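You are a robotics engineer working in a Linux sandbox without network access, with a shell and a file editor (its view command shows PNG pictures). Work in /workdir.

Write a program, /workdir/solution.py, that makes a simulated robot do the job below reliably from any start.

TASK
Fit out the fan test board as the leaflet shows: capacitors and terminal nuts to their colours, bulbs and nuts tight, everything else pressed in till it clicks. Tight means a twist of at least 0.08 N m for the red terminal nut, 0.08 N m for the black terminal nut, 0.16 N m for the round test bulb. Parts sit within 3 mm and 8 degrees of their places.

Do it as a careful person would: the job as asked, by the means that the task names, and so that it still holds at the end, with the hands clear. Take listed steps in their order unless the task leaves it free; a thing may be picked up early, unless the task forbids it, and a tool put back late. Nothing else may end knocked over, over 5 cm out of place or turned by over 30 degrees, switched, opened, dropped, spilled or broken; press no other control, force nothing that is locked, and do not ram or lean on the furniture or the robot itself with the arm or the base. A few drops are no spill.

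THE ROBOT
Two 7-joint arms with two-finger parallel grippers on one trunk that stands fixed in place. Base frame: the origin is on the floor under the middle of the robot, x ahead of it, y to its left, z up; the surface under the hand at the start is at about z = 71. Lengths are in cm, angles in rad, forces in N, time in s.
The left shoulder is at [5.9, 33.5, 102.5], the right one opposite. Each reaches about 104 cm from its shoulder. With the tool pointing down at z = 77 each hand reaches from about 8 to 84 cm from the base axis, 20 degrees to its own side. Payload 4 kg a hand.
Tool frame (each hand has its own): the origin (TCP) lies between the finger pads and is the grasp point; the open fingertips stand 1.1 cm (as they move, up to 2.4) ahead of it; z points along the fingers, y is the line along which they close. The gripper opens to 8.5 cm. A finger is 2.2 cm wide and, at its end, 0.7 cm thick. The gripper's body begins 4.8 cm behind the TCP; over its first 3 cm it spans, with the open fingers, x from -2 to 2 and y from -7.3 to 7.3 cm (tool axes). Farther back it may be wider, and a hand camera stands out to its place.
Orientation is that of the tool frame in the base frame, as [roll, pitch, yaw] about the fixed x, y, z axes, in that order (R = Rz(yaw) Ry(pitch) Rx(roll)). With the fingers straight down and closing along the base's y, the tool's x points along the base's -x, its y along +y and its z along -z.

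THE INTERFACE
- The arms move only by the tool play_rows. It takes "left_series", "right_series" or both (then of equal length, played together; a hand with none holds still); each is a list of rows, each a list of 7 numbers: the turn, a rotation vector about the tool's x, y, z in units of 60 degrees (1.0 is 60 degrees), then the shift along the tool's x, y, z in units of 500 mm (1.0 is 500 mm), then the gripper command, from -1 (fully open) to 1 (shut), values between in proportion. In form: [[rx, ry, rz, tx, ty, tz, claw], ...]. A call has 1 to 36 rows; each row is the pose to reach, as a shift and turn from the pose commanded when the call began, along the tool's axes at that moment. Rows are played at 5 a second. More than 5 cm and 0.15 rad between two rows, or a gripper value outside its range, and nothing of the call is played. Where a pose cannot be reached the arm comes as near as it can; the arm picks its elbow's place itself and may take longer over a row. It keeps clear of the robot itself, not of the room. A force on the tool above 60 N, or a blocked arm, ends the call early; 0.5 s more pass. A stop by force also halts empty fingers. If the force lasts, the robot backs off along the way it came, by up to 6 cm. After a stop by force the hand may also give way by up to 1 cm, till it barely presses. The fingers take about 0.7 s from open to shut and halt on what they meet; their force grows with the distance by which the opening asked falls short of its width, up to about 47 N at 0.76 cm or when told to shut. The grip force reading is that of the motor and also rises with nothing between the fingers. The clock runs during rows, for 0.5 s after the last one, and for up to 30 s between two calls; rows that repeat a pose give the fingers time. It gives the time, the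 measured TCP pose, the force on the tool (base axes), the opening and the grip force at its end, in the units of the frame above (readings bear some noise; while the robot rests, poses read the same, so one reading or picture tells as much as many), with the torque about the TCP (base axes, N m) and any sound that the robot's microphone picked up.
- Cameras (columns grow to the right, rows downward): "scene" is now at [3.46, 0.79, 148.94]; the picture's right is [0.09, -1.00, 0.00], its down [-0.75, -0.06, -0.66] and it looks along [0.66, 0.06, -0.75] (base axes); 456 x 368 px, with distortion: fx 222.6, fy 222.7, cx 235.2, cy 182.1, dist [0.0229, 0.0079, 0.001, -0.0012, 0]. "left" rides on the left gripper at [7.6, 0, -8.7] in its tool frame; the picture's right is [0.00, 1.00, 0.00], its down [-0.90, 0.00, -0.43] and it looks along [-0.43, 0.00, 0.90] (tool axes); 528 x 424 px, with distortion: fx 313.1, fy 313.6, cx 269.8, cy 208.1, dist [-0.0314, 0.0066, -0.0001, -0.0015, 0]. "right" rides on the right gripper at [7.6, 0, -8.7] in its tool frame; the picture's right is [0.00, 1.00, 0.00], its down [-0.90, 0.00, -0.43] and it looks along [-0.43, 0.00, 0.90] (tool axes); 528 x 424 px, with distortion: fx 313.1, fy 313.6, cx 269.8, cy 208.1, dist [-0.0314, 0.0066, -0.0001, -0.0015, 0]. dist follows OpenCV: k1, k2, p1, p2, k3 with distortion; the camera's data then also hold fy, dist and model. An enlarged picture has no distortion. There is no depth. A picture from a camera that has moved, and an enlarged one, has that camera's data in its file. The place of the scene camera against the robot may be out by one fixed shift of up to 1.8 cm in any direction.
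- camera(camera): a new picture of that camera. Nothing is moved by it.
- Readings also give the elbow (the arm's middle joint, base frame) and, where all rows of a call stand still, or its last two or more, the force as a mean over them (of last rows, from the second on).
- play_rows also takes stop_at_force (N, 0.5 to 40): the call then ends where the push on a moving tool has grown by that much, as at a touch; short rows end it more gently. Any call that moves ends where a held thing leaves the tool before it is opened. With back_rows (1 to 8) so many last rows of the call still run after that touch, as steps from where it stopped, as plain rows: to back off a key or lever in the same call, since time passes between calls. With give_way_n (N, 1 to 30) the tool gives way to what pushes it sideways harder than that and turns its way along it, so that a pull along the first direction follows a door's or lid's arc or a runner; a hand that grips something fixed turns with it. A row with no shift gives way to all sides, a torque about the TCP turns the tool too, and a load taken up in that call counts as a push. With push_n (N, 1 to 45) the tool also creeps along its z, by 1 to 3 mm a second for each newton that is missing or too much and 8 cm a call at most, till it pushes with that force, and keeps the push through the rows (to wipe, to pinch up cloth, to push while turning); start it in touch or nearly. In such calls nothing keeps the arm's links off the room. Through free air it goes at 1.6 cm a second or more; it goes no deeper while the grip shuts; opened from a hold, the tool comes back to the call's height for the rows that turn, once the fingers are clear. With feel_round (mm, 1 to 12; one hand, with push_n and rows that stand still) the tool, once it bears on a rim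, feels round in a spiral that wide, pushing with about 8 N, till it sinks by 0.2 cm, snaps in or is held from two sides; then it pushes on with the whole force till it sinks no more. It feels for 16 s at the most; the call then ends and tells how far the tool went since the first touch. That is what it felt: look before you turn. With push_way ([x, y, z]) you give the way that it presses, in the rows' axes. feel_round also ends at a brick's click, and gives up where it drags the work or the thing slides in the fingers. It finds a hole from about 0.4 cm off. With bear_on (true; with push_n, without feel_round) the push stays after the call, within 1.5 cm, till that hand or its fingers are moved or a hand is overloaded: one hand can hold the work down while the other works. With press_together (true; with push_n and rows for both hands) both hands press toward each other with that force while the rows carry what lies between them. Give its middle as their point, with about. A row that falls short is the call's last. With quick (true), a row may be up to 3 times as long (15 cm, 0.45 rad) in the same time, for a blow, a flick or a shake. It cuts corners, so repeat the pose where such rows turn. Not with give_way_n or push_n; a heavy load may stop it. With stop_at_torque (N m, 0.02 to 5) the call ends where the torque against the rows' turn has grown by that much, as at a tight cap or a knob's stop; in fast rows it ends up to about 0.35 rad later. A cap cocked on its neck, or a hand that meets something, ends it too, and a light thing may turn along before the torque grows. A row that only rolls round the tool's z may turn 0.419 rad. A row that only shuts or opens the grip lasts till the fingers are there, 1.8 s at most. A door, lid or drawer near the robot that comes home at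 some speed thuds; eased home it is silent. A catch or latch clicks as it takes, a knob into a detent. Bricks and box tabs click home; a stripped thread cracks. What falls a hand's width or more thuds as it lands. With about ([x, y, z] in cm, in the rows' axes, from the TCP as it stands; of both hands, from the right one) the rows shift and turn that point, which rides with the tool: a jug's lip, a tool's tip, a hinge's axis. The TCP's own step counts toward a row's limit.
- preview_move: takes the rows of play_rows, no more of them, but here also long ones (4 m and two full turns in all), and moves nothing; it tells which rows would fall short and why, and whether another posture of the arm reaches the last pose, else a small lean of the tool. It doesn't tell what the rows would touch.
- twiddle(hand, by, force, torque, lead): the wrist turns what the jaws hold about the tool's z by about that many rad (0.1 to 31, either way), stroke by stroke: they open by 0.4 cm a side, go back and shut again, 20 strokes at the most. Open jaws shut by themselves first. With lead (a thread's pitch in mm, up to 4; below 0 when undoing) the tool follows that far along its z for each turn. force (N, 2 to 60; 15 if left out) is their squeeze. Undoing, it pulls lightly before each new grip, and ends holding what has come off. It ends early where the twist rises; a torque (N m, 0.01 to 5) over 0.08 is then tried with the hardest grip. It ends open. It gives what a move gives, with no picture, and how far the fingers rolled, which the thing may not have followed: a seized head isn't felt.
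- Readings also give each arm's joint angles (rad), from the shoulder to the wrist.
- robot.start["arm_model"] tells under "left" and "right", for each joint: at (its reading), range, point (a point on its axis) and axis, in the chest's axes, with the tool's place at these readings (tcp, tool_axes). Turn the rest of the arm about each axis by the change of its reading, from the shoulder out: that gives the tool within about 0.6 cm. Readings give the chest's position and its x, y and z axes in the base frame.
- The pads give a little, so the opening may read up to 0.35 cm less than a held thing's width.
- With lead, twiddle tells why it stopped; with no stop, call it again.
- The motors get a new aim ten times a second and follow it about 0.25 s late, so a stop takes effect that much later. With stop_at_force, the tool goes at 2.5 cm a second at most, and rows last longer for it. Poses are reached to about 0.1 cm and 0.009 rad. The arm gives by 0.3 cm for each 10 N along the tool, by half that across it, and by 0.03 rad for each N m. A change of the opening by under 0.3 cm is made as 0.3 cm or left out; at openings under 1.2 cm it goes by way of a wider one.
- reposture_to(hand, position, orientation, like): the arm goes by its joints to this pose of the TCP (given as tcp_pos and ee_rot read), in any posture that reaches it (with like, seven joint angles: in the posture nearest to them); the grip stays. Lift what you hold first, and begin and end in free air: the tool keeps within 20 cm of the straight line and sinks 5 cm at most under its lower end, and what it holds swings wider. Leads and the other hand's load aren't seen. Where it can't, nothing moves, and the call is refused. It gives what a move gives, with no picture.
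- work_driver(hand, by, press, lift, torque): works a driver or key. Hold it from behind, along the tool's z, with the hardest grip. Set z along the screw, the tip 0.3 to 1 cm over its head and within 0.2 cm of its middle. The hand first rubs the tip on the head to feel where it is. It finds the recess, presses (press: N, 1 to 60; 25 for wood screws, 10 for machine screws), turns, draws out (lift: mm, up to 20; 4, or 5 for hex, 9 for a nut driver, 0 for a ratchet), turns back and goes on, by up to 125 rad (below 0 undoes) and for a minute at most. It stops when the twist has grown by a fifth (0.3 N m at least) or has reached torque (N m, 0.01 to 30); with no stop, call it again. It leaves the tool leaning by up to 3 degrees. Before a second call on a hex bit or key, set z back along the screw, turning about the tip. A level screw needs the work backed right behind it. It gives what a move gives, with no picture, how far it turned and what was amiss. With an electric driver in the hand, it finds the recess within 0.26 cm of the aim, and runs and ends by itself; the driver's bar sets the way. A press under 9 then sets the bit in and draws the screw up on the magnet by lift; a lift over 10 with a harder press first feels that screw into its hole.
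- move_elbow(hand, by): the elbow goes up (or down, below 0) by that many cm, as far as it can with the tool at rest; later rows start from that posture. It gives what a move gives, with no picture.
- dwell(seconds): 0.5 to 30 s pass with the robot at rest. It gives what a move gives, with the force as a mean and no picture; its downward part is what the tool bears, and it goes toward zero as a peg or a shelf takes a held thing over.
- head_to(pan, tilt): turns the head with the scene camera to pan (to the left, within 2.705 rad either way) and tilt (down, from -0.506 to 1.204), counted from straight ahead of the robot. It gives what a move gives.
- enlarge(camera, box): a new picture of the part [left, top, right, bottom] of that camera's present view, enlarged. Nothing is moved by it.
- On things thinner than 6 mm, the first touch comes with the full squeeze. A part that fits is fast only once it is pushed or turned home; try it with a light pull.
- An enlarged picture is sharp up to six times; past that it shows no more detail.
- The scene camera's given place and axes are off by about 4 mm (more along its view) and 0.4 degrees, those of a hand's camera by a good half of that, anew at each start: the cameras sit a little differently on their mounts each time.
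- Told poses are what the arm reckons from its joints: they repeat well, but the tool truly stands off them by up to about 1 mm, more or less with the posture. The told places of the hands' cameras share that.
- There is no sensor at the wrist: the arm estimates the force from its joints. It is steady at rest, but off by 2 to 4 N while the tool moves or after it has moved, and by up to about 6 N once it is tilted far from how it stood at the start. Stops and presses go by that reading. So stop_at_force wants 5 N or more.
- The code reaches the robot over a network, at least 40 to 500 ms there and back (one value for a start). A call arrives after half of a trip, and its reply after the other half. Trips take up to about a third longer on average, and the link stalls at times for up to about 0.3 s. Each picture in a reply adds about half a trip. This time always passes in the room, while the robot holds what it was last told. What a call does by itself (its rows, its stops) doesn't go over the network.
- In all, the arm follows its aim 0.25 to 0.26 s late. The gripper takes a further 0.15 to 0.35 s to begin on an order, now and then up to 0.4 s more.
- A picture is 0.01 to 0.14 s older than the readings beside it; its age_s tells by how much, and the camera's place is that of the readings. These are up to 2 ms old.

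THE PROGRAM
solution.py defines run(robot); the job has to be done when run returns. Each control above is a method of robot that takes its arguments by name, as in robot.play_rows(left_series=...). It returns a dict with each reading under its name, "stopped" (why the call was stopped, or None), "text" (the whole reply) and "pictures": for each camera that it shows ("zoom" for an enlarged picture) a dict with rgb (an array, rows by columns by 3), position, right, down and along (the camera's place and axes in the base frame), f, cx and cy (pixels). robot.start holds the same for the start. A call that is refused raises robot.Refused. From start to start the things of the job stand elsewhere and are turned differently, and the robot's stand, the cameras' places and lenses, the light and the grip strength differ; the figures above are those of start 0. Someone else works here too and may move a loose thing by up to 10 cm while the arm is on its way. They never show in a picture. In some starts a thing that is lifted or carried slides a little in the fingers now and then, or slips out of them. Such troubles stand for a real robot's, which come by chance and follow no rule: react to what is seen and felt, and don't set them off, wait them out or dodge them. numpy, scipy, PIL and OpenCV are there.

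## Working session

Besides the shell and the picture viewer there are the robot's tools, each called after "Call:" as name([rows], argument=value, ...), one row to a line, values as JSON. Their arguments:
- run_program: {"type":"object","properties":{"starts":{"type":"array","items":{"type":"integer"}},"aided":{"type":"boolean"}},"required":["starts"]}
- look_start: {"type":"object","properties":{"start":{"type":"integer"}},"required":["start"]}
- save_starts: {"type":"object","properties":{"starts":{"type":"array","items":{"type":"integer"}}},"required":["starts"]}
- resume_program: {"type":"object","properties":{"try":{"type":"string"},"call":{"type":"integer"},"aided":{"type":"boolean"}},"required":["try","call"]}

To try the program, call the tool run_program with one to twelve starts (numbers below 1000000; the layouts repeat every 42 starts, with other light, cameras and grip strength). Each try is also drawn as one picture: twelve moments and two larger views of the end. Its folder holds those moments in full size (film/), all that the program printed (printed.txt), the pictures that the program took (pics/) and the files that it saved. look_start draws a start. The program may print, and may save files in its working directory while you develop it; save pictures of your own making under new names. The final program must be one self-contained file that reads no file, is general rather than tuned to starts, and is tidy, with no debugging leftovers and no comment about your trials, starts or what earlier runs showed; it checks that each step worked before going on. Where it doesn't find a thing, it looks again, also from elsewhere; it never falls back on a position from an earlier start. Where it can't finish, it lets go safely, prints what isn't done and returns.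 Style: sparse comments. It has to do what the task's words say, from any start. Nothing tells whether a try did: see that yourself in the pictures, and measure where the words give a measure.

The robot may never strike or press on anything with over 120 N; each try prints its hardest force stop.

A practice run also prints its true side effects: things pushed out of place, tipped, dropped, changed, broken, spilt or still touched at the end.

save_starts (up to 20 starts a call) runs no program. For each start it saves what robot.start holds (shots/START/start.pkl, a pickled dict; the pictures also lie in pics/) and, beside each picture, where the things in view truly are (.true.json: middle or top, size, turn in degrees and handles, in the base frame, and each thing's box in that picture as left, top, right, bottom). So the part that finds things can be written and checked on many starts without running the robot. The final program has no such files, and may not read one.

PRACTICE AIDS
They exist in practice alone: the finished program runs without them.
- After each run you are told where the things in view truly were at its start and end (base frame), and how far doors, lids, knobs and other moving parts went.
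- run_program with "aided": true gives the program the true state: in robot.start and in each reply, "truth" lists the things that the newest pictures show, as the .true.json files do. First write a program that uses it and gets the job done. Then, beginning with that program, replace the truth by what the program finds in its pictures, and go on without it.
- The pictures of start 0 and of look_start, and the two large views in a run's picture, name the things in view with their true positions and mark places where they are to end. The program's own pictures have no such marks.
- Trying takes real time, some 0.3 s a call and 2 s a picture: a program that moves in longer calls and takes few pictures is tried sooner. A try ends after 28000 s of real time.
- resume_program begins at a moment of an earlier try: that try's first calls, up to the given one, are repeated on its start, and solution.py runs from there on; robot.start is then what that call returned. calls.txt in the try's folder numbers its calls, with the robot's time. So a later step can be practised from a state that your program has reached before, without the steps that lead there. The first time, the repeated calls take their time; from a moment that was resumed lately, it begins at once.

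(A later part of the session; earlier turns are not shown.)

```bash
cd /workdir && wc -l dev/*.py solution.py && cat dev/mk.py && cat dev/a_geom.py dev/b_models.py
```

```text
   277 dev/a_geom.py
   170 dev/b_models.py
   327 dev/c_vision.py
   257 dev/d_arm.py
     7 dev/ds.py
   204 dev/e_bench.py
   473 dev/f_plan.py
   616 dev/g_job.py
    38 dev/lib.py
    84 dev/measure.py
    47 dev/mini.py
    15 dev/mk.py
    14 dev/mont.py
    18 dev/off.py
    13 dev/ortho.py
    68 dev/z_debug.py
    10 dev/zm.py
  2393 solution.py
  5031 total
#!/usr/bin/env python3
"""mk.py [final] [start=kinds ...] [state=path]"""
import sys,re,pickle,py_compile
src=''.join(open(f'/workdir/dev/{f}.py').read() for f in 'a_geom b_models c_vision d_arm e_bench f_plan g_job'.split())
if 'final' in sys.argv:
    src=''.join(l for l in src.splitlines(True) if not l.rstrip().endswith('#D'))
    src=re.sub(r'\n{4,}','\n\n\n',src)
else:
    cfg={'only':{}}
    for a in sys.argv[1:]:
        k,v=a.split('=')
        if k.isdigit(): cfg['only'][int(round(pickle.load(open(f'/workdir/shots/{k}/start.pkl','rb'))['left_tcp_pos'][0]*100))]=v.replace(',',' ')
        else: cfg[k]=v
    src+=open('/workdir/dev/z_debug.py').read()+f'CFG = {cfg!r}\n'
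open('/workdir/solution.py','w').write(src); py_compile.compile('/workdir/solution.py',doraise=True); print(len(src.splitlines()),'lines')
"""Fits out the fan test board: finds the parts with the hand cameras, turns them upright and seats them."""
import contextlib
import functools
import itertools

import cv2
import numpy as np
from scipy.spatial import ConvexHull
from scipy.spatial.transform import Rotation

DEG = np.pi / 180
EX, EY, EZ = np.eye(3)

# Log ratios red to green and green to blue, their spreads, and the range of brightness.
PALETTE = {"any": (0, 0, 99, 99, 0, 999), "white": (0.04, 0.04, 0.06, 0.08, 105, 999),
           "cream": (0.1, 0.22, 0.08, 0.09, 70, 999), "black": (0.07, 0.04, 0.12, 0.15, 0, 95),
           "red": (1.15, 0.25, 0.33, 0.25, 0, 999), "yellow": (0.23, 1.2, 0.12, 0.33, 40, 999),
           "blue": (-0.42, -0.43, 0.22, 0.2, 0, 999), "green": (-0.52, 0.45, 0.22, 0.2, 0, 999),
           "brass": (0.25, 0.78, 0.13, 0.25, 0, 999), "steel": (0.06, 0.05, 0.13, 0.15, 45, 999),
           "brown": (0.5, 0.4, 0.12, 0.18, 0, 130), "plate": (-0.045, -0.04, 0.05, 0.05, 70, 210),
           "mat": (0.25, 0.37, 0.07, 0.1, 45, 180), "dark": (0.1, 0.12, 0.2, 0.3, 0, 85)}
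COLOURS = list(PALETTE)


# ---------------------------------------------------------------- poses

def unit(v):
    v = np.asarray(v, float)
    return v / (np.linalg.norm(v, axis=-1, keepdims=True) + 1e-12)


def turn(v):
    return Rotation.from_rotvec(v).as_matrix()


def about(axis, a):
    return turn(np.multiply.outer(np.asarray(a, float), axis))


def yaws(step, span=360):
    return about(EZ, np.arange(0, span, step) * DEG)


def rotvec(R):
    return Rotation.from_matrix(R).as_rotvec()


def angle(a, b):
    return float(np.arccos(np.clip(unit(a) @ unit(b), -1, 1)))


def swing(a, b):
    """The shortest rotation that takes direction a to direction b."""
    return turn(unit(np.cross(a, b)) * angle(a, b))


def pose(R=None, p=(0, 0, 0)):
    R = np.eye(3) if R is None else np.asarray(R)
    p = np.asarray(p, float)
    T = np.zeros(np.broadcast_shapes(R.shape[:-2], p.shape[:-1]) + (4, 4))
    T[..., :3, :3], T[..., :3, 3], T[..., 3, 3] = R, p, 1
    return T


def shift(x=0.0, y=0.0, z=0.0):
    return pose(None, (x, y, z))


def moved(T, d):
    return pose(T[:3, :3], T[:3, 3] + d)


def inv(T):
    Rt = np.swapaxes(T[..., :3, :3], -1, -2)
    return pose(Rt, -(Rt @ T[..., :3, 3:])[..., 0])


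def apply(T, P):
    return P @ np.swapaxes(T[..., :3, :3], -1, -2) + (T[:3, 3] if T.ndim == 2 else T[..., None, :3, 3])


def frame(z, y):
    z = unit(z)
    y = unit(y - z * (z @ y))
    return np.stack([np.cross(y, z), y, z], 1)


def gap(A, B):
    return float(np.linalg.norm(A[:3, 3] - B[:3, 3])), float(np.linalg.norm(rotvec(A[:3, :3].T @ B[:3, :3])))


def between(A, B, t):
    return pose(A[:3, :3] @ turn(rotvec(A[:3, :3].T @ B[:3, :3]) * t), A[:3, 3] + (B[:3, 3] - A[:3, 3]) * t)


def spaced(length, step, least=1):
    n = max(least, int(round(length / step + 0.013)))
    return (np.arange(n) + 0.5) / n


# ---------------------------------------------------------------- shapes

class Shape:
    """A rigid thing made of convex pieces, with the edges and the coloured skin that a camera sees of it."""

    def __init__(self, step=0.22):
        self.step = step
        self.hulls, self.corners, self.edge_rows, self.limb_rows, self.skin_rows = [], [], [], [], []
        self.globe = None

    def _hull(self, V):
        planes = ConvexHull(V).equations
        self.hulls.append(planes[np.unique(planes.round(4), axis=0, return_index=True)[1]])
        self.corners.append(np.asarray(V))

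    def _edges(self, P, T, n1, n2, colour, radius=0.0, flat=False):
        rows = np.zeros((len(P), 15))
        for k, v in enumerate((P, T, n1, n2)):
            rows[:, 3 * k:3 * k + 3] = v
        rows[:, 12:] = radius, flat, COLOURS.index(colour)
        self.edge_rows.append(rows)

    def _skin(self, P, n, colour, weight=1):
        rows = np.zeros((len(P), 8))
        rows[:, :3], rows[:, 3:6], rows[:, 6:] = P, n, (COLOURS.index(colour), weight)
        self.skin_rows.append(rows)

    def line(self, a, b, n1, n2, colour, radius=0.0, flat=False):
        a, b = np.asarray(a, float), np.asarray(b, float)
        t = spaced(np.linalg.norm(b - a), self.step)[:, None]
        self._edges(a + (b - a) * t, unit(b - a), n1, n2, colour, radius, flat)

    def block(self, size, centre, colour, radius=0.0, R=np.eye(3), edges=True):
        half, centre = np.array(size) / 2, np.asarray(centre, float)
        signs = np.array(list(itertools.product((-1, 1), repeat=3)))
        bevels = np.eye(3) if radius else [0]
        self._hull(centre + np.concatenate([signs * (half - radius + radius * b) for b in bevels]) @ R.T)
        if not edges:
            return self
        core = R * (half - radius)
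        for i, j, k in ((0, 1, 2), (1, 2, 0), (2, 0, 1)):
            for a, b in itertools.product((-1, 1), repeat=2):
                mid = centre + a * core[:, j] + b * core[:, k]
                self.line(mid - core[:, i], mid + core[:, i], a * R[:, j], b * R[:, k], colour, radius)
            u, v = (2 * spaced(size[m], 2.2 * self.step) - 1 for m in (j, k))
            patch = np.array([s * core[:, j] + t * core[:, k] for s in u for t in v])
            for a in (-1, 1):
                self._skin(centre + a * half[i] * R[:, i] + patch, a * R[:, i], colour)
        return self

    def _round(self, r, step):
        phi = 2 * np.pi * spaced(2 * np.pi * r, step, 8)
        return np.stack([np.cos(phi), np.sin(phi), 0 * phi], 1)

    def lathe(self, profile, colour, at=(0, 0), hull=True, bare=()):
        """A solid of revolution; the profile lists (radius, height) from the bottom up."""
        at = np.array([*at, 0.0])
        pts = np.array([(0, profile[0][1]), *profile, (0, profile[-1][1])], float)
        d = np.diff(pts, axis=0)
        normals = unit(np.stack([d[:, 1], -d[:, 0]], 1))
        if hull:
            self._hull(np.concatenate([at + self._round(1, 0.39) * r + z * EZ for r, z in profile]))
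        for k, (nr, nz) in enumerate(normals):
            length = np.linalg.norm(d[k])
            if k and pts[k, 0] > 0.1 and normals[k - 1] @ normals[k] < 0.9:
                e = self._round(pts[k, 0], self.step)
                self._edges(at + e * pts[k, 0] + pts[k, 1] * EZ, np.cross(EZ, e),
                            e * normals[k - 1, 0] + EZ * normals[k - 1, 1], e * nr + EZ * nz, colour)
            if length < 0.05:
                continue
            if nr > 0.05:
                for r, z in pts[k] + d[k] * spaced(length, self.step)[:, None]:
                    self.limb_rows += [[*at[:2], r, z, nr, nz, side, COLOURS.index(colour)] for side in (-1, 1)]
            if k not in bare and length > 0.25:
                for r, z in pts[k] + d[k] * spaced(length, 2.2 * self.step)[:, None]:
                    e = self._round(r, 2.2 * self.step)
                    self._skin(at + e * r + z * EZ, e * nr + EZ * nz, colour)
        return self

    def ball(self, r, z, colour):
        k = np.arange(160) + 0.5
        up, phi = 1 - k / 80, k * np.pi * (3 - 5 ** 0.5)
        n = np.stack([np.sqrt(1 - up ** 2) * np.cos(phi), np.sqrt(1 - up ** 2) * np.sin(phi), up], 1)
        self._hull(n * r + z * EZ)
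        self._skin(n * r + z * EZ, n, colour)
        self.globe = (r, z * EZ, COLOURS.index(colour))
        return self

    def disc(self, r, z, colour, at=(0, 0), up=1, weight=0, rim=True):
        """A round patch or the mouth of a hole on a level face; weight is how much its colour counts."""
        e, at = self._round(r, self.step), np.array([*at, z])
        if rim:
            self._edges(at + e * r, np.cross(up * EZ, e), up * EZ, up * EZ, colour, flat=True)
        if weight:
            self._skin(at + self._round(r / 2, self.step) * r / 2, up * EZ, colour, weight)
        return self

    def window(self, size, centre, colour, corner=0.0, grain=0.0):
        """A rectangular patch or the mouth of a slot on a level face; grain spaces its skin."""
        half = np.array([*size, 0.0]) / 2
        for out in (EX, EY, -EX, -EY):
            mid, along = centre + half * out, (half - corner) * np.cross(EZ, out)
            self.line(mid - along, mid + along, EZ, EZ, colour, flat=True)
        if grain:
            patch = itertools.product(2 * spaced(size[0], grain) - 1, 2 * spaced(size[1], grain) - 1, [0])
            self._skin(centre + half * np.array(list(patch)), EZ, colour)
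        return self

    def finish(self):
        def outside(P):
            return ~np.any([(P @ h[:, :3].T + h[:, 3]).max(1) < -0.01 for h in self.hulls], 0)

        def stack(rows, n):
            return np.vstack([np.zeros((0, n))] + [np.atleast_2d(r) for r in rows])

        e, s = stack(self.edge_rows, 15), stack(self.skin_rows, 8)
        self.edges = e[outside(e[:, :3] + unit(e[:, 6:9] + e[:, 9:12]) * (e[:, 12:13] + 0.05))]
        self.skin = s[outside(s[:, :3] + s[:, 3:6] * 0.05)]
        self.limbs = stack(self.limb_rows, 8)
        self.points = np.concatenate(self.corners)
        self.low, self.high = self.points.min(0), self.points.max(0)
        self.middle = (self.low + self.high) / 2
        self.reach = np.linalg.norm(self.points - self.middle, axis=1).max()
        self.centres = np.array([V.mean(0) for V in self.corners])
        self.radii = np.array([np.linalg.norm(V - V.mean(0), axis=1).max() for V in self.corners])
        return self

    def hides(self, P, eye, margin=0.03):
        """Which points lie behind or inside the shape, seen from eye; a negative margin grows the shape."""
        hidden, ray, to = np.zeros(len(P), bool), eye - P, eye - self.centres
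        near = (to ** 2).sum(1) - (unit(ray) @ to.T) ** 2 < (self.radii + abs(margin)) ** 2
        for k in np.nonzero(near.any(0))[0]:
            h, i = self.hulls[k], near[:, k]
            d, v = P[i] @ h[:, :3].T + h[:, 3] + margin, ray[i] @ h[:, :3].T
            t = -d / np.where(np.abs(v) < 1e-9, 1e-9, v)
            hidden[i] |= np.where(v < 0, t, 0).max(1).clip(0) < np.where(v >= 0, t, 1).min(1).clip(None, 1)
        return hidden

    def distance(self, P):
        return np.min([(P @ h[:, :3].T + h[:, 3]).max(-1) for h in self.hulls], 0)

    def contour(self, eye, every=1):
        """Per eye: edge points, their outward normals across the view, their role and their colour.

        The role is 0 for unseen, 1 for a crease, 2 for a mark and 3 for the outline."""
        eye = eye[..., None, :]
        e, m = self.edges[::every], self.limbs[(np.arange(len(self.limbs)) // 2) % every == 0]
        ray = unit(eye - e[:, :3])
        s1, s2 = (ray * e[:, 6:9]).sum(-1), (ray * e[:, 9:12]).sum(-1)
        rim = (s1 > 0) != (s2 > 0)
        role = np.where(rim, 3, np.where(np.minimum(s1, s2) > 0.12, 1 + e[:, 13], 0))
        out = unit(np.where(rim, np.abs(s2), 1)[..., None] * e[:, 6:9]
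                   + np.where(rim, np.abs(s1), 1)[..., None] * e[:, 9:12])
        across = np.cross(e[:, 3:6], ray)
        role = np.where((across ** 2).sum(-1) > 0.08, role, 0)
        across = unit(across) * np.where(((across * out).sum(-1) < 0) & (e[:, 13] == 0), -1, 1)[..., None]
        d = eye[..., :2] - m[:, :2]
        rho = np.linalg.norm(d, axis=-1) + 1e-9
        c = (m[:, 2] - m[:, 5] / m[:, 4] * (eye[..., 2] - m[:, 3])) / rho
        phi = np.arctan2(d[..., 1], d[..., 0]) + m[:, 6] * np.arccos(c.clip(-1, 1))
        cos, sin = np.cos(phi), np.sin(phi)
        limb = np.stack([m[:, 0] + m[:, 2] * cos, m[:, 1] + m[:, 2] * sin, m[:, 3] + 0 * cos], -1)
        normal = np.stack([m[:, 4] * cos, m[:, 4] * sin, m[:, 5] + 0 * cos], -1)
        found = [(e[:, :3] + out * e[:, 12:13], across, role, e[:, 14]),
                 (limb, normal, np.where(np.abs(c) < 0.995, 3, 0), m[:, 7])]
        if self.globe:
            r, centre, colour = self.globe
            ray, ring = unit(eye - centre), self._round(r, self.step * every)
            side = unit(np.cross(ray, [0.013, 0.007, 1]))
            s = r / np.linalg.norm(eye - centre, axis=-1, keepdims=True)
            normal = (ring[:, :1] * side + ring[:, 1:2] * np.cross(ray, side)) * np.sqrt(1 - s * s) + ray * s
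            limb = centre + r * normal
            found.append((limb, normal, np.where(normal[..., 2] > -0.75, 3, 0), np.full(len(ring), colour)))
        P, M, role, colour = zip(*found)
        return (np.concatenate(P, -2), np.concatenate(M, -2),
                np.concatenate(role, -1).astype(int), np.concatenate(colour).astype(int))



# ---------------------------------------------------------------- the things of the job

ROW = 7.2
BAYS = -0.4 - 4.3 * np.arange(4)
FUSE_BAYS = 4.6 + 4.2 * np.arange(3)
TERMINALS = {"red": -9.2, "black": -13.5}
SOCKETS = (5.5, 12.2)
RING_COLOURS = ("white", "yellow", "blue", "green")
TABLE_HEIGHT, BOARD_HEIGHT, MAT_HEIGHT = 71.0, 4.5, 0.8


def board_shape():
    """Origin in the middle of the plate's top, x away from the robot."""
    s = Shape(0.3).block((22, 32, BOARD_HEIGHT), (0, 0, -BOARD_HEIGHT / 2), "any", edges=False)
    s.window((22, 32), (0, 0, 0), "plate", 0.6, 2.0).window((4.02, 4.42), (0, 11.2, 0), "brown", 0.1, 1.2)
    s.disc(0.6, 0.01, "any", (0, 5)).disc(0.9, 0.01, "any", (0, 5))
    for y, colour in zip(BAYS, RING_COLOURS):
        s.window((4.02, 2.22), (0, y, 0), "brown", 0.1, 1.1)
        s.lathe([(1.5, 0), (1.5, 1.4)], colour, (ROW, y), bare=(0, 2)).disc(1.22, 1.4, "any", (ROW, y))
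    for y, x in itertools.product(BAYS[:2], (-0.95, 0.95)):
        s.disc(0.19, 0.01, "any", (x - ROW, y)).disc(0.41, 0.01, "brass", (x - ROW, y))
    for colour, y in TERMINALS.items():
        s.lathe([(1.1, 0), (1.1, 0.5)], colour, (-ROW, y)).lathe([(0.3, 0.5), (0.3, 1.8)], "brass", (-ROW, y))
    for y in FUSE_BAYS:
        s.block((5.2, 2.4, 1.4), (-ROW, y, 0.7), "any", edges=False)
        s.window((5.2, 2.4), (-ROW, y, 1.4), "white", 0.4, 1.2)
    for y in SOCKETS:
        s.lathe([(2.7, 0), (2.7, 0.4)], "white", (ROW, y)).lathe([(1.9, 0.4), (1.9, 2.95)], "white", (ROW, y), bare=(2,))
        s.disc(1.47, 2.95, "any", (ROW, y))
    return s.finish()


def rocker_shape():
    s = Shape().block((4.0, 2.2, 2.6), (0, 0, 1.3), "white", 0.06)
    for k in (-1, 1):
        s.block((1.9, 1.6, 0.6), (0.6 * k, 0, 2.68), "white", R=turn(-0.13 * k * EY))
    return s.finish()


def regulator_shape():
    s = Shape().block((4.0, 4.4, 2.6), (0, 0, 1.3), "cream", 0.06)
    return s.lathe([(0.3, 2.6), (0.3, 3.8)], "steel").finish()


def knob_shape():
    s = Shape(0.18).lathe([(1.3, 0), (1.22, 1.68), (0.98, 1.8)], "black", bare=(3,))
    return s.disc(0.79, 1.8, "white", weight=3).finish()


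def lens_shape():
    s = Shape(0.14).lathe([(0.5, 0), (0.6, 0.1), (0.6, 0.97)], "black")
    return s.lathe([(0.85, 0.97), (0.85, 1.9), (0.62, 2.45), (0.1, 2.6)], "red").finish()


def capacitor_shape(colour):
    s = Shape().lathe([(1.2, 0), (1.2, 4.44), (1.07, 4.6)], colour, bare=(0, 3))
    return s.disc(0.98, 4.6, "dark", weight=8).disc(0.98, 0, colour, up=-1, weight=8, rim=False).finish()


def fuse_shape():
    s = Shape(0.2).block((4.6, 2.0, 1.4), (0, 0, 0.7), "white", 0.3).block((3.4, 1.2, 1.6), (0, 0, 1.6), "white", 0.3)
    for x in (-1.4, 1.4):
        s.block((0.8, 0.12, 1.3), (x, 0, -0.45), "brass")
    return s.finish()


def link_shape():
    s = Shape(0.18).block((3.2, 1.4, 2.3), (0, 0, 1.05), "black", 0.25)
    for x in (-0.95, 0.95):
        s.lathe([(0.08, -1.3), (0.19, -1.1), (0.19, 0.1)], "brass", (x, 0))
    return s.finish()


def nut_shape(colour):
    s = Shape(0.18).lathe([(1.24, 0), (1.24, 1.6)], colour)
    return s.disc(0.41, 1.6, "any").disc(0.41, 0, "any", up=-1).finish()


def bulb_shape():
    s = Shape(0.3).lathe([(0.6, 0), (1.3, 0.5), (1.3, 2.3)], "steel").lathe([(1.3, 2.3), (1.65, 4.0)], "white")
    return s.ball(2.25, 5.35, "white").finish()


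MAT_SIZE = (27.0, 25.5)
HOLDERS = {"lens": [(-7.5, -7.5)], "fuse": [(0.5, -8), (0.5, 0), (0.5, 8)], "link": [(-8, 3.5), (-8, 9.5)],
           "bulb": [(9.5, -5), (9.5, 5)]}


def mat_shape(side):
    """Origin in the middle of the top; the holders stand on it."""
    s = Shape(0.4).block((*MAT_SIZE, MAT_HEIGHT), (0, 0, -MAT_HEIGHT / 2), "any", edges=False)
    s.window(MAT_SIZE, (0, 0, 0), "mat", 0.3, 2.5)
    if side == "right":
        return s.block((2.6, 2.6, 1.05), (*HOLDERS["lens"][0], 0.525), "brown", 0.1).finish()
    for (x, y), (dx, length) in itertools.product(HOLDERS["fuse"], ((-2.12, 0.4), (0, 1.6), (2.12, 0.4))):
        s.block((length, 1.6, 1.3), (x + dx, y, 0.65), "brown", 0.08)
    for at in HOLDERS["link"]:
        s.block((3.4, 1.6, 1.3), (*at, 0.65), "brown", 0.1)
    for at in HOLDERS["bulb"]:
        s.lathe([(1.97, 0), (1.97, 2.0)], "brown", at, bare=(0, 2))
    return s.finish()


def fingertip(opening):
    """How far the fingertips stand ahead of the TCP."""
    return 1.08 + 0.95 * (np.sqrt(5.715 ** 2 - (opening / 2 - 0.49) ** 2) - 4.3)


def hand_boxes(opening):
    """The gripper as boxes (size, centre, axes) in the tool frame, the fingers first."""
    def bar(a, b, width, thickness):
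        a, b = np.array([0, *a]), np.array([0, *b])
        return (width, thickness, np.linalg.norm(b - a) + 0.6 * thickness), (a + b) / 2, frame(b - a, np.cross(b - a, EX))

    h, t, crank, level = opening / 2, fingertip(opening), (8.5 - opening) / 8.5 * 0.8 - 0.12, np.eye(3)
    boxes = []
    for s in (-1, 1):
        heel, knee = (s * (h + 2.57), t - 5.1), (s * (3.06 + 3.17 * np.cos(crank)), 3.17 * np.sin(crank) - 8.36)
        boxes += [((2.2, 0.75, 3.75), (0, s * (h + 0.375), t - 1.875), level),
                  ((1.4, 0.6, 3.95), (0, s * (h + 1.0), t - 2.325), level),
                  bar((s * (h + 0.9), t - 4.2), heel, 2.7, 1.5), bar((s * (h + 0.8), t - 4.5), (s * 1.32, -7.76), 3.9, 1.2),
                  bar(heel, knee, 2.7, 1.4), bar(knee, (s * 3.06, -8.36), 2.0, 1.4)]
    boxes += [((4.0, 7.5, 4), (0, 0, -8.6), level), ((7.2, 7.2, 5), (0, 0, -11.4), level),
              ((8.4, 8.4, 16), (0, 0, -22), level), ((2.6, 2.6, 2.6), (8.2, 0, -9.9), turn(-0.445 * EY)),
              ((4.6, 1.2, 1.0), (5.4, 0, -11.6), turn(-0.5 * EY)), ((4.4, 9.2, 2.6), (6, 0, -15.4), level),
              ((2.2, 3.6, 3.8), (-4.9, 0, -10), level)]
    return [tuple(np.array(v, float) for v in box) for box in boxes]


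@functools.lru_cache(None)
def hand_shape(opening):
    s = Shape()
    for size, centre, R in hand_boxes(opening)[:13]:
        s.block(size, centre, "any", R=R, edges=False)
    return s.finish()


UPRIGHT, ON_SIDE, ON_END, UPSIDE_DOWN = np.eye(3), turn(90 * DEG * EX), turn(90 * DEG * EY), turn(180 * DEG * EX)


class Kind:
    """A sort of part, with the ways it may lie: the usual ones and those after a fall."""

    def __init__(self, name, shape, colour, is_round, usual, fallen, in_holder=None):
        self.name, self.shape, self.colour, self.round = name, shape, COLOURS.index(colour), is_round
        self.family = name.split()[-1]
        self.usual, self.rests, self.in_holder = usual, usual + fallen, in_holder
        self.twins = pose(yaws(15 if is_round else 180))
        inside = np.stack(np.meshgrid(*[np.arange(a + 0.1, b, 0.25) for a, b in zip(shape.low, shape.high)]), -1)
        self.core = inside[shape.distance(inside) < -0.2]

    def differ(self, A, B):
        """The shift and the turn between two poses, leaving out what makes no difference to the part."""
        turned = angle(A[:3, 2], B[:3, 2]) if self.round else min(gap(A @ S, B)[1] for S in self.twins)
        return np.linalg.norm(apply(A, self.shape.middle) - apply(B, self.shape.middle)), turned


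KINDS = {k.name: k for k in [
    Kind("rocker", rocker_shape(), "white", False, [UPRIGHT, ON_SIDE], [ON_END, UPSIDE_DOWN]),
    Kind("regulator", regulator_shape(), "cream", False, [UPRIGHT], [ON_SIDE, ON_END, turn(148 * DEG * EX)]),
    Kind("knob", knob_shape(), "black", True, [UPRIGHT], [ON_SIDE, UPSIDE_DOWN]),
    Kind("lens", lens_shape(), "red", True, [ON_SIDE], [UPRIGHT], 0.05),
    *[Kind(c + " capacitor", capacitor_shape(c), c, True, [ON_SIDE, UPRIGHT], [UPSIDE_DOWN]) for c in RING_COLOURS],
    Kind("fuse", fuse_shape(), "white", False, [ON_SIDE], [ON_END, UPSIDE_DOWN, turn(48 * DEG * EX)], 1.3),
    Kind("link", link_shape(), "black", False, [ON_SIDE], [ON_END, UPSIDE_DOWN], 1.3),
    *[Kind(c + " nut", nut_shape(c), c, True, [UPRIGHT], [ON_SIDE]) for c in ("red", "black")],
    Kind("bulb", bulb_shape(), "white", True, [turn(79 * DEG * EX)], [], 0.1)]}
BOARD, MATS = board_shape(), {side: mat_shape(side) for side in ("right", "left")}
```

```bash
cd /workdir && cat dev/c_vision.py
```

```text
# ---------------------------------------------------------------- vision

def colour_table():
    r, g, b = np.meshgrid(*[np.arange(4.0, 256, 8) + 10] * 3, indexing="ij")
    rg, gb, light = np.log(r / g).ravel(), np.log(g / b).ravel(), np.log((r + g + b) / 3).ravel()
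    grain = 3 / np.exp(light) + 0.11 * ((np.maximum(r, g).ravel() - 238) / 16).clip(0, 1)
    table = []
    for u, v, su, sv, dark, bright in PALETTE.values():
        far = ((rg - u) / np.hypot(su, grain)) ** 2 + ((gb - v) / np.hypot(sv, grain)) ** 2
        beyond = np.maximum(np.log(dark + 10) - light, light - np.log(bright + 10)).clip(0) / 0.15
        table.append(1 / (1 + (far / 2.5) ** 2 + beyond ** 2))
    return np.array(table, np.float32)


LIKE = colour_table()
DEBUG = []  #D


def colour_index(rgb):
    k = np.minimum(rgb, 255).astype(np.int32) >> 3
    return (k[..., 0] << 10) + (k[..., 1] << 5) + k[..., 2]


class View:
    """An undistorted picture with its camera's pose and what stood before the lens."""

    def __init__(self, picture, T=None, balance=(1, 1, 1), blinds=()):
        self.f, self.centre = picture["f"], np.array([picture["cx"], picture["cy"]])
        self.T = told_pose(picture) if T is None else T
        self.blinds = list(blinds)
        rgb = picture["rgb"]
        if "dist" in picture:
            told, wanted = (np.c_[np.diag([self.f, fy, 1])[:, :2], [*self.centre, 1]] for fy in (picture["fy"], self.f))
            rgb = cv2.undistort(rgb, told, np.array(picture["dist"]), None, wanted)
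        self.rgb = cv2.GaussianBlur(rgb.astype(np.float32) * np.float32(balance), (0, 0), 0.7)
        self.size = np.array(rgb.shape[1::-1])

    @property
    def eye(self):
        return self.T[:3, 3]

    def project(self, P):
        c = (P - self.eye) @ self.T[:3, :3]
        return c[..., :2] / np.maximum(c[..., 2:], 0.1) * self.f + self.centre

    def shows(self, uv, border=5):
        return ((uv > border) & (uv < self.size - border)).all(-1)

    def sample(self, uv):
        grid = np.float32(uv.reshape(len(uv), -1, 2))
        return cv2.remap(self.rgb, grid, None, cv2.INTER_LINEAR, borderMode=cv2.BORDER_REPLICATE).reshape(
            *uv.shape[:-1], 3)

    def profiles(self, X, M, steps, apart):
        """The colours on three lines side by side through each point X along M, and the middle line's pixels."""
        uv = self.project(X)
        across = (self.project(X + 0.01 * M) - uv) * 100
        aside = (unit(across[:, ::-1] * [1, -1]) * apart)[:, None, None] * np.array([-1, 0, 1])[:, None, None]
        line = uv[:, None] + across[:, None] * steps[:, None]
        return self.sample(line[:, None] + aside), line

    def colours(self, P):
        return self.sample(self.project(P)) if len(P) else np.zeros((0, 3))

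    def likeness(self, P, colour):
        return LIKE[colour, colour_index(self.colours(P))]

    def clear(self, P, others, margin=-0.08):
        """Which points are in the picture and hidden by none of the other things."""
        seen = self.shows(self.project(P))
        for shape, T in [*self.blinds, *others]:
            back = inv(T)
            seen[seen] = ~shape.hides(apply(back, P[seen]), apply(back, self.eye), margin)
        return seen


def told_pose(picture):
    return pose(turn(rotvec(np.stack([picture[k] for k in ("right", "down", "along")], 1))), picture["position"])


def in_line(shape, T, view, others):
    """Those of the other things that stand near the line of sight."""
    to = apply(T, shape.middle) - view.eye
    return [(s, U) for s, U in others if U is not T
            and np.linalg.norm(np.cross(apply(U, s.middle) - view.eye, unit(to))) < s.reach + shape.reach]


def open_edges(shape, T, view, others, every):
    """Caps the edges' roles: at 0 where they are hidden, at a crease where a white part lies behind its own outline."""
    eye = apply(inv(T), view.eye)
    P, M, role, colour = shape.contour(eye, every)
    seen = role > 0
    lifted = P[seen] + M[seen] * 0.04 * (role[seen] == 3)[:, None] + unit(eye - P[seen]) * 0.15
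    seen[seen] = ~shape.hides(lifted, eye) & view.clear(apply(T, lifted), others)
    inner = seen & (role == 3) & (colour == COLOURS.index("white")) & (shape.reach < 5)
    inner[inner] = shape.hides(2 * (P + 0.15 * M)[inner] - eye, eye)
    return 3 * seen - 2 * inner


def find_edges(view, X, M, role, colour, span):
    """For each model edge point, how far out along its normal the picture's edge lies, and how sure that is."""
    pixel = np.linalg.norm(X - view.eye, axis=1).mean() / view.f
    n = int(np.clip(span / pixel, 3, 12))
    step = max(pixel, span / n)
    s = np.arange(-n - 3, n + 4) * step
    lines, line = view.profiles(X, M, s, 1.5 * step / pixel)
    profile = lines.mean(1)
    rise = np.linalg.norm(profile[:, 2:] - profile[:, :-2], axis=-1)
    a, b, c = rise[:, 1:-3], rise[:, 2:-2], rise[:, 3:-1]
    like = LIKE[colour[:, None], colour_index(profile)]
    inner, outer = np.maximum(like[:, :-6], like[:, 1:-5]), np.minimum(like[:, 6:], like[:, 5:-1])
    tint = (0.15 + 0.85 * inner) * np.where(role[:, None] == 1, 0.15 + 0.85 * outer,
                                            1 - 0.5 * outer * (colour[:, None] > 0))
    contrast = b / (profile[:, 3:-3].mean(-1) + 30)
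    worth = ((b >= c) & (b > a)) * tint * ((contrast - 0.03) / 0.15).clip(0, 1)
    k = (worth * contrast ** 0.3 * np.exp(-0.5 * (s[3:-3] / (0.7 * span + 0.5 * pixel)) ** 2)).argmax(1)
    i = np.arange(len(X))
    offset = s[3:-3][k] + step * (0.5 * (a - c)[i, k] / np.minimum((a - 2 * b + c)[i, k], -1e-6)).clip(-1, 1)
    return offset, worth[i, k] * view.shows(line[i, k + 3]), pixel


def belief(shift_by, turn_by, axes=np.eye(3)):
    """The information matrix of a pose known to within these shifts and turns about the given axes."""
    info = np.zeros((6, 6))
    for k, spread in ((0, shift_by), (3, turn_by)):
        info[k:k + 3, k:k + 3] = axes / (np.ones(3) * spread) ** 2 @ axes.T
    return info


def fit(shape, T, views, spans, info, others=(), every=1, play=0.04, mount=None):
    """Moves the shape onto the pictures' edges. With mount, the cameras' common error is solved for too."""
    first, nudges = T, np.zeros((len(views), 2))
    others = [in_line(shape, T, v, others) for v in views]
    size, drift = 12 + 2 * len(views), np.zeros(6)
    for n, span in enumerate(spans):
        if n % 3 == 0:
            seen = [open_edges(shape, T, v, o, every) for v, o in zip(views, others)]
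        centre, rows = apply(T, shape.middle), [np.zeros((0, size + 3))]
        for k, view in enumerate(views):
            U = moved(T, view.T[:3, :2] @ nudges[k])
            P, M, role, colour = shape.contour(apply(inv(U), view.eye), every)
            role = np.minimum(role, seen[k])
            use = role > 0
            if use.sum() < 3:
                continue
            X, M, axes = apply(U, P[use]), M[use] @ T[:3, :3].T, view.T[:3, :3]
            offset, worth, pixel = find_edges(view, X, M, role[use], colour[use], span)
            row = np.zeros((len(X), size + 3))
            row[:, :3], row[:, 3:6] = M, np.cross(X - centre, M)
            row[:, 6:9], row[:, 9:12] = -M @ axes, -np.cross(X - view.eye, M) @ axes
            row[:, 12 + 2 * k:14 + 2 * k] = M @ axes[:, :2]
            row[:, -3], row[:, -1] = offset, 0.3 * span + 0.5 * pixel
            row[:, -2] = worth * np.where(role[use] == 1, 0.3, 1) * every / (pixel + 0.04 + 0.3 * span) ** 2
            rows.append(row)
        rows = np.vstack(rows)
        J, (offset, worth, scale) = rows[:, :size], rows[:, size:].T
        prior = np.diag(np.r_[np.zeros(6), np.full(6, 1e12 if mount is None else 0), np.full(size - 12, play ** -2)])
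        prior[:6, :6] = info
        prior[6:12, 6:12] += 0 if mount is None else mount
        pull = -prior @ np.r_[centre - apply(first, shape.middle), rotvec(T[:3, :3] @ first[:3, :3].T), drift,
                              nudges.ravel()]
        d, weight = np.zeros(size), worth
        for _ in range(4):
            d = np.linalg.solve(J.T @ (J * weight[:, None]) + prior, J.T @ (weight * offset) + pull)
            weight = worth / (1 + ((offset - J @ d) / scale) ** 2) ** 2
        T = pose(turn(d[3:6]), centre + d[:3]) @ moved(T, -centre)
        nudges += d[12:].reshape(-1, 2)
        if mount is not None:
            drift += d[6:12]
            for view in views:
                view.T = view.T @ pose(turn(d[9:12]), d[6:9])
    return T


def judge(shape, T, views, others=(), colour=None):
    """How well the pictures bear out the shape at this pose, from 0 to 1."""
    edge, skin, spill = np.zeros((3, 2)) + [0, 2]
    for view in views:
        near, eye = in_line(shape, T, view, others), apply(inv(T), view.eye)
        P, M, role, hue = shape.contour(eye)
        role = np.minimum(role, open_edges(shape, T, view, near, 1))
        if np.count_nonzero(role) < 3:
            continue
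        P, M, role, hue = (a[role > 0] for a in (P, M, role, hue))
        X, M = apply(T, P), M @ T[:3, :3].T
        offset, worth, pixel = find_edges(view, X, M, role, hue, 0.12)
        weight = np.where(role == 1, 0.15, 1)
        edge += weight @ (worth ** 0.5 * np.exp(-(offset / (0.07 + 0.6 * pixel)) ** 2)), weight.sum()
        beside = (X + M * (0.15 + 2 * pixel))[(role == 3) & (hue == colour)]
        beside = beside[view.clear(beside, near)]
        spill += view.likeness(beside, colour).sum(), len(beside)
        P, hue = shape.skin[:, :3], shape.skin[:, 6].astype(int)
        facing = (unit(eye - P) * shape.skin[:, 3:6]).sum(1)
        use = (facing > 0.15) & ~shape.hides(P + unit(eye - P) * 0.1, eye) & view.clear(apply(T, P), near)
        weight = (facing * shape.skin[:, 7])[use]
        skin += weight @ view.likeness(apply(T, P[use]), hue[use]), weight.sum()
    DEBUG[:] = edge[0] / edge[1], skin[0] / skin[1], spill[0] / spill[1], edge[1]  #D
    return edge[0] / (edge[1] + 3) * skin[0] / skin[1] * (1 - 0.3 * spill[0] / spill[1])


def support(shape, T, view, others):
    """Whatever the colours: the length of the shape's edges that a close picture shows, less what it lacks."""
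    P, M, role, _ = shape.contour(apply(inv(T), view.eye))
    role = np.minimum(role, open_edges(shape, T, view, in_line(shape, T, view, others), 1))
    if np.count_nonzero(role) < 3:
        return -99.0
    X, M, role = apply(T, P[role > 0]), M[role > 0] @ T[:3, :3].T, role[role > 0]
    pixel = np.linalg.norm(X - view.eye, axis=1).mean() / view.f
    s = np.arange(-6, 7) * max(pixel, 0.02)
    lines = view.profiles(X, M, s, 2.5 * s[7] / pixel)[0]
    profile = lines.mean(1)
    rise = np.linalg.norm(profile[:, 2:] - profile[:, :-2], axis=-1)
    peak, astray = rise[:, 1:-1], 1.2 * np.linalg.norm(lines[:, 2, 2:-2] - lines[:, 0, 2:-2], axis=-1)
    found = ((peak >= rise[:, 2:]) & (peak > rise[:, :-2])) * peak ** 2 / (peak ** 2 + astray ** 2 + 1e-9)
    found *= ((peak / (profile[:, 2:-2].mean(-1) + 30) - 0.012) / 0.06).clip(0, 1) * np.exp(-(s[2:-2] / 0.05) ** 2)
    gain, loss = np.array([(0, 0), (1, 0.05), (3.8, 1.6), (2.9, 1.4)])[role].T
    return shape.step * np.where(np.abs(M @ view.T[:3, 0]) > 0.8, 0.5, 1) @ (gain * found.max(1) - loss)


class Cues:
    """Maps of a picture for the search: one for each colour and one for each direction of edge."""

    PAD, BINS = 70, 8

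    def __init__(self, view, slack):
        self.view = view
        layers = [LIKE[k, colour_index(view.rgb)] for k in range(len(COLOURS))]
        gx, gy = (cv2.Sobel(view.rgb, cv2.CV_32F, *d, scale=0.25) for d in ((1, 0), (0, 1)))
        xx, xy, yy = (gx * gx).sum(2), (gx * gy).sum(2), (gy * gy).sum(2)
        strength = ((np.sqrt(xx + yy) / (view.rgb.mean(2) + 30) - 0.04) / 0.25).clip(0, 1)
        heading = 0.5 * np.arctan2(2 * xy, xx - yy)
        for k in range(self.BINS):
            layers.append(strength * np.cos(heading - np.float32(k * np.pi / self.BINS)) ** 8)
        free = np.ones(view.rgb.shape[:2], np.uint8)
        for shape, T in view.blinds:
            for corners in shape.corners:
                if (apply(inv(view.T) @ T, corners)[:, 2] > 1).all():
                    cv2.fillConvexPoly(free, cv2.convexHull(np.int32(view.project(apply(T, corners)))), 0)
        self.free = np.pad(cv2.erode(free, np.ones((5, 5), np.uint8)), self.PAD) > 0
        self.maps = np.stack([np.where(self.free, np.pad(cv2.GaussianBlur(m, (0, 0), slack), self.PAD) * 255, 70)
                              .astype(np.uint8) for m in layers])

    def cells(self, P):
        uv = np.rint(self.view.project(P)).astype(int).clip(-self.PAD, self.view.size + self.PAD - 1) + self.PAD
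        return uv[..., 1] * self.free.shape[1] + uv[..., 0]

    def probes(self, shape, R, centre, colour, every):
        """For the shape at centre in each turn R: cells to read, and their weights as edge, skin and surroundings."""
        view = self.view
        eye = (view.eye - centre) @ R + shape.middle
        P, M, role, hue = shape.contour(eye, every)
        skin = shape.skin[::(every + 1) // 2]
        facing = (unit(eye[:, None] - skin[:, :3]) * skin[:, 3:6]).sum(-1).clip(0) * (skin[:, 6] > 0) * skin[:, 7]
        X, beside, on = (centre + (Q - shape.middle) @ R.transpose(0, 2, 1) for Q in (P, P + 0.45 * M, skin[:, :3]))
        d = view.project(beside) - view.project(X)
        heading = np.rint(np.arctan2(d[..., 1], d[..., 0]) / np.pi * self.BINS).astype(int) % self.BINS
        for Q, layer, weight in ((X, len(COLOURS) + heading, np.array([0, 0.2, 1, 1])[role]),
                                 (on, skin[:, 6].astype(int), facing), (beside, colour, (role == 3) * (hue == colour))):
            weight = np.float32(weight * view.shows(view.project(Q)))
            keep = np.argsort(-weight, 1)[:, :max(1, (weight > 0).sum(1).max())]
            yield (np.take_along_axis(a, keep, 1) for a in (self.cells(Q) + layer * self.free.size, weight))


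def scan(shape, colour, R, centres, cues, every, gate=0.0):
    """Scores of the shape for each place of its middle and each turn."""
    scores = np.zeros((len(centres), len(R)), np.float32)
    cells = np.array([c.cells(centres) for c in cues], int)
    seen = np.array([c.free.take(k) for c, k in zip(cues, cells)])
    like = np.array([c.maps[colour].take(k) for c, k in zip(cues, cells)]) / 255
    likely = np.nonzero((like * seen).sum(0) > gate * np.maximum(seen.sum(0), min(2, len(cues))) - 1e-9)[0]
    tiles = (centres[likely, :2] // 6) @ [1, 1000]
    for tile in np.unique(tiles):
        i = likely[tiles == tile]
        middle, sums = centres[i].mean(0), np.zeros((2, 3, len(i), len(R)), np.float32)
        for c, cell, counts in zip(cues, cells[:, i], seen[:, i] | (gate == 0)):
            if counts.any():
                for n, (probe, weight) in enumerate(c.probes(shape, R, middle, colour, every)):
                    found = c.maps.take((cell[counts] - c.cells(middle))[:, None, None] + probe, mode="clip")
                    sums[0, n, counts] += np.einsum("nkp,kp->nk", found, weight) / 255
                    sums[1, n, counts] += weight.sum(1)
        edge, skin, spill = sums[0] / (sums[1] + 3)
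        scores[i] = edge * skin * (1 - 0.5 * spill)
    return scores


def grid(centre, radius, step):
    steps = np.arange(-radius, radius + 1e-6, step)
    return np.stack(np.meshgrid(steps, steps, 0), -1).reshape(-1, 3) + centre


def locate(shape, colour, T, views, radius, swivel, others=()):
    """Seeks a large level thing within radius and swivel of the pose T; gives its score and its pose."""
    colour, R = COLOURS.index(colour), about(EZ, np.arange(-swivel, swivel + 1, 3) * DEG) @ T[:3, :3]
    centres = grid(apply(T, shape.middle), radius, 0.8)
    scores = scan(shape, colour, R, centres, [Cues(v, 2.0) for v in views], 5)
    found = []
    for _ in range(3):
        n, k = np.unravel_index(scores.argmax(), scores.shape)
        scores[np.linalg.norm(centres - centres[n], axis=1) < 2] = 0
        U = fit(shape, pose(R[k], centres[n] - R[k] @ shape.middle), views, (1.2, 1, 0.7, 0.5, 0.3, 0.2),
                belief((3, 3, 0.05), (0.001, 0.001, 0.1)), others, 2, 0.15)
        found.append((judge(shape, U, views, others, colour), U))
    return max(found, key=lambda f: f[0])


def guesses(kind, places, cues, most):
    """The likeliest poses of a part. Places lists how it may rest, how that leans, and on which ground points."""
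    shape, found = kind.shape, []
    for rest, lean, ground in places:
        on_axis = abs(rest[2, 2]) > 0.99
        R = lean @ yaws(360 if on_axis and kind.round else 12, 180 if on_axis else 360) @ rest
        centres = ground + lean[:, 2] * ((shape.middle - shape.points) @ rest[2]).max()
        scores = scan(shape, kind.colour, R, centres, cues, 3, 0.3)
        alike = np.einsum("aij,bij->ab", R, R) > 1 + 2 * np.cos(40 * DEG)
        for _ in range(most):
            if scores.max(initial=0) < 0.03:
                break
            n, k = np.unravel_index(scores.argmax(), scores.shape)
            found.append((scores[n, k], pose(R[k], centres[n] - R[k] @ shape.middle)))
            scores[np.linalg.norm(centres - centres[n], axis=1) < 1.5] *= ~alike[k]
    best = []
    for _, T in sorted(found, key=lambda f: -f[0]):
        if len(best) < most and all(np.any(np.greater(kind.differ(T, U), (0.7, 0.2))) for U in best):
            best.append(T)
    return best
```

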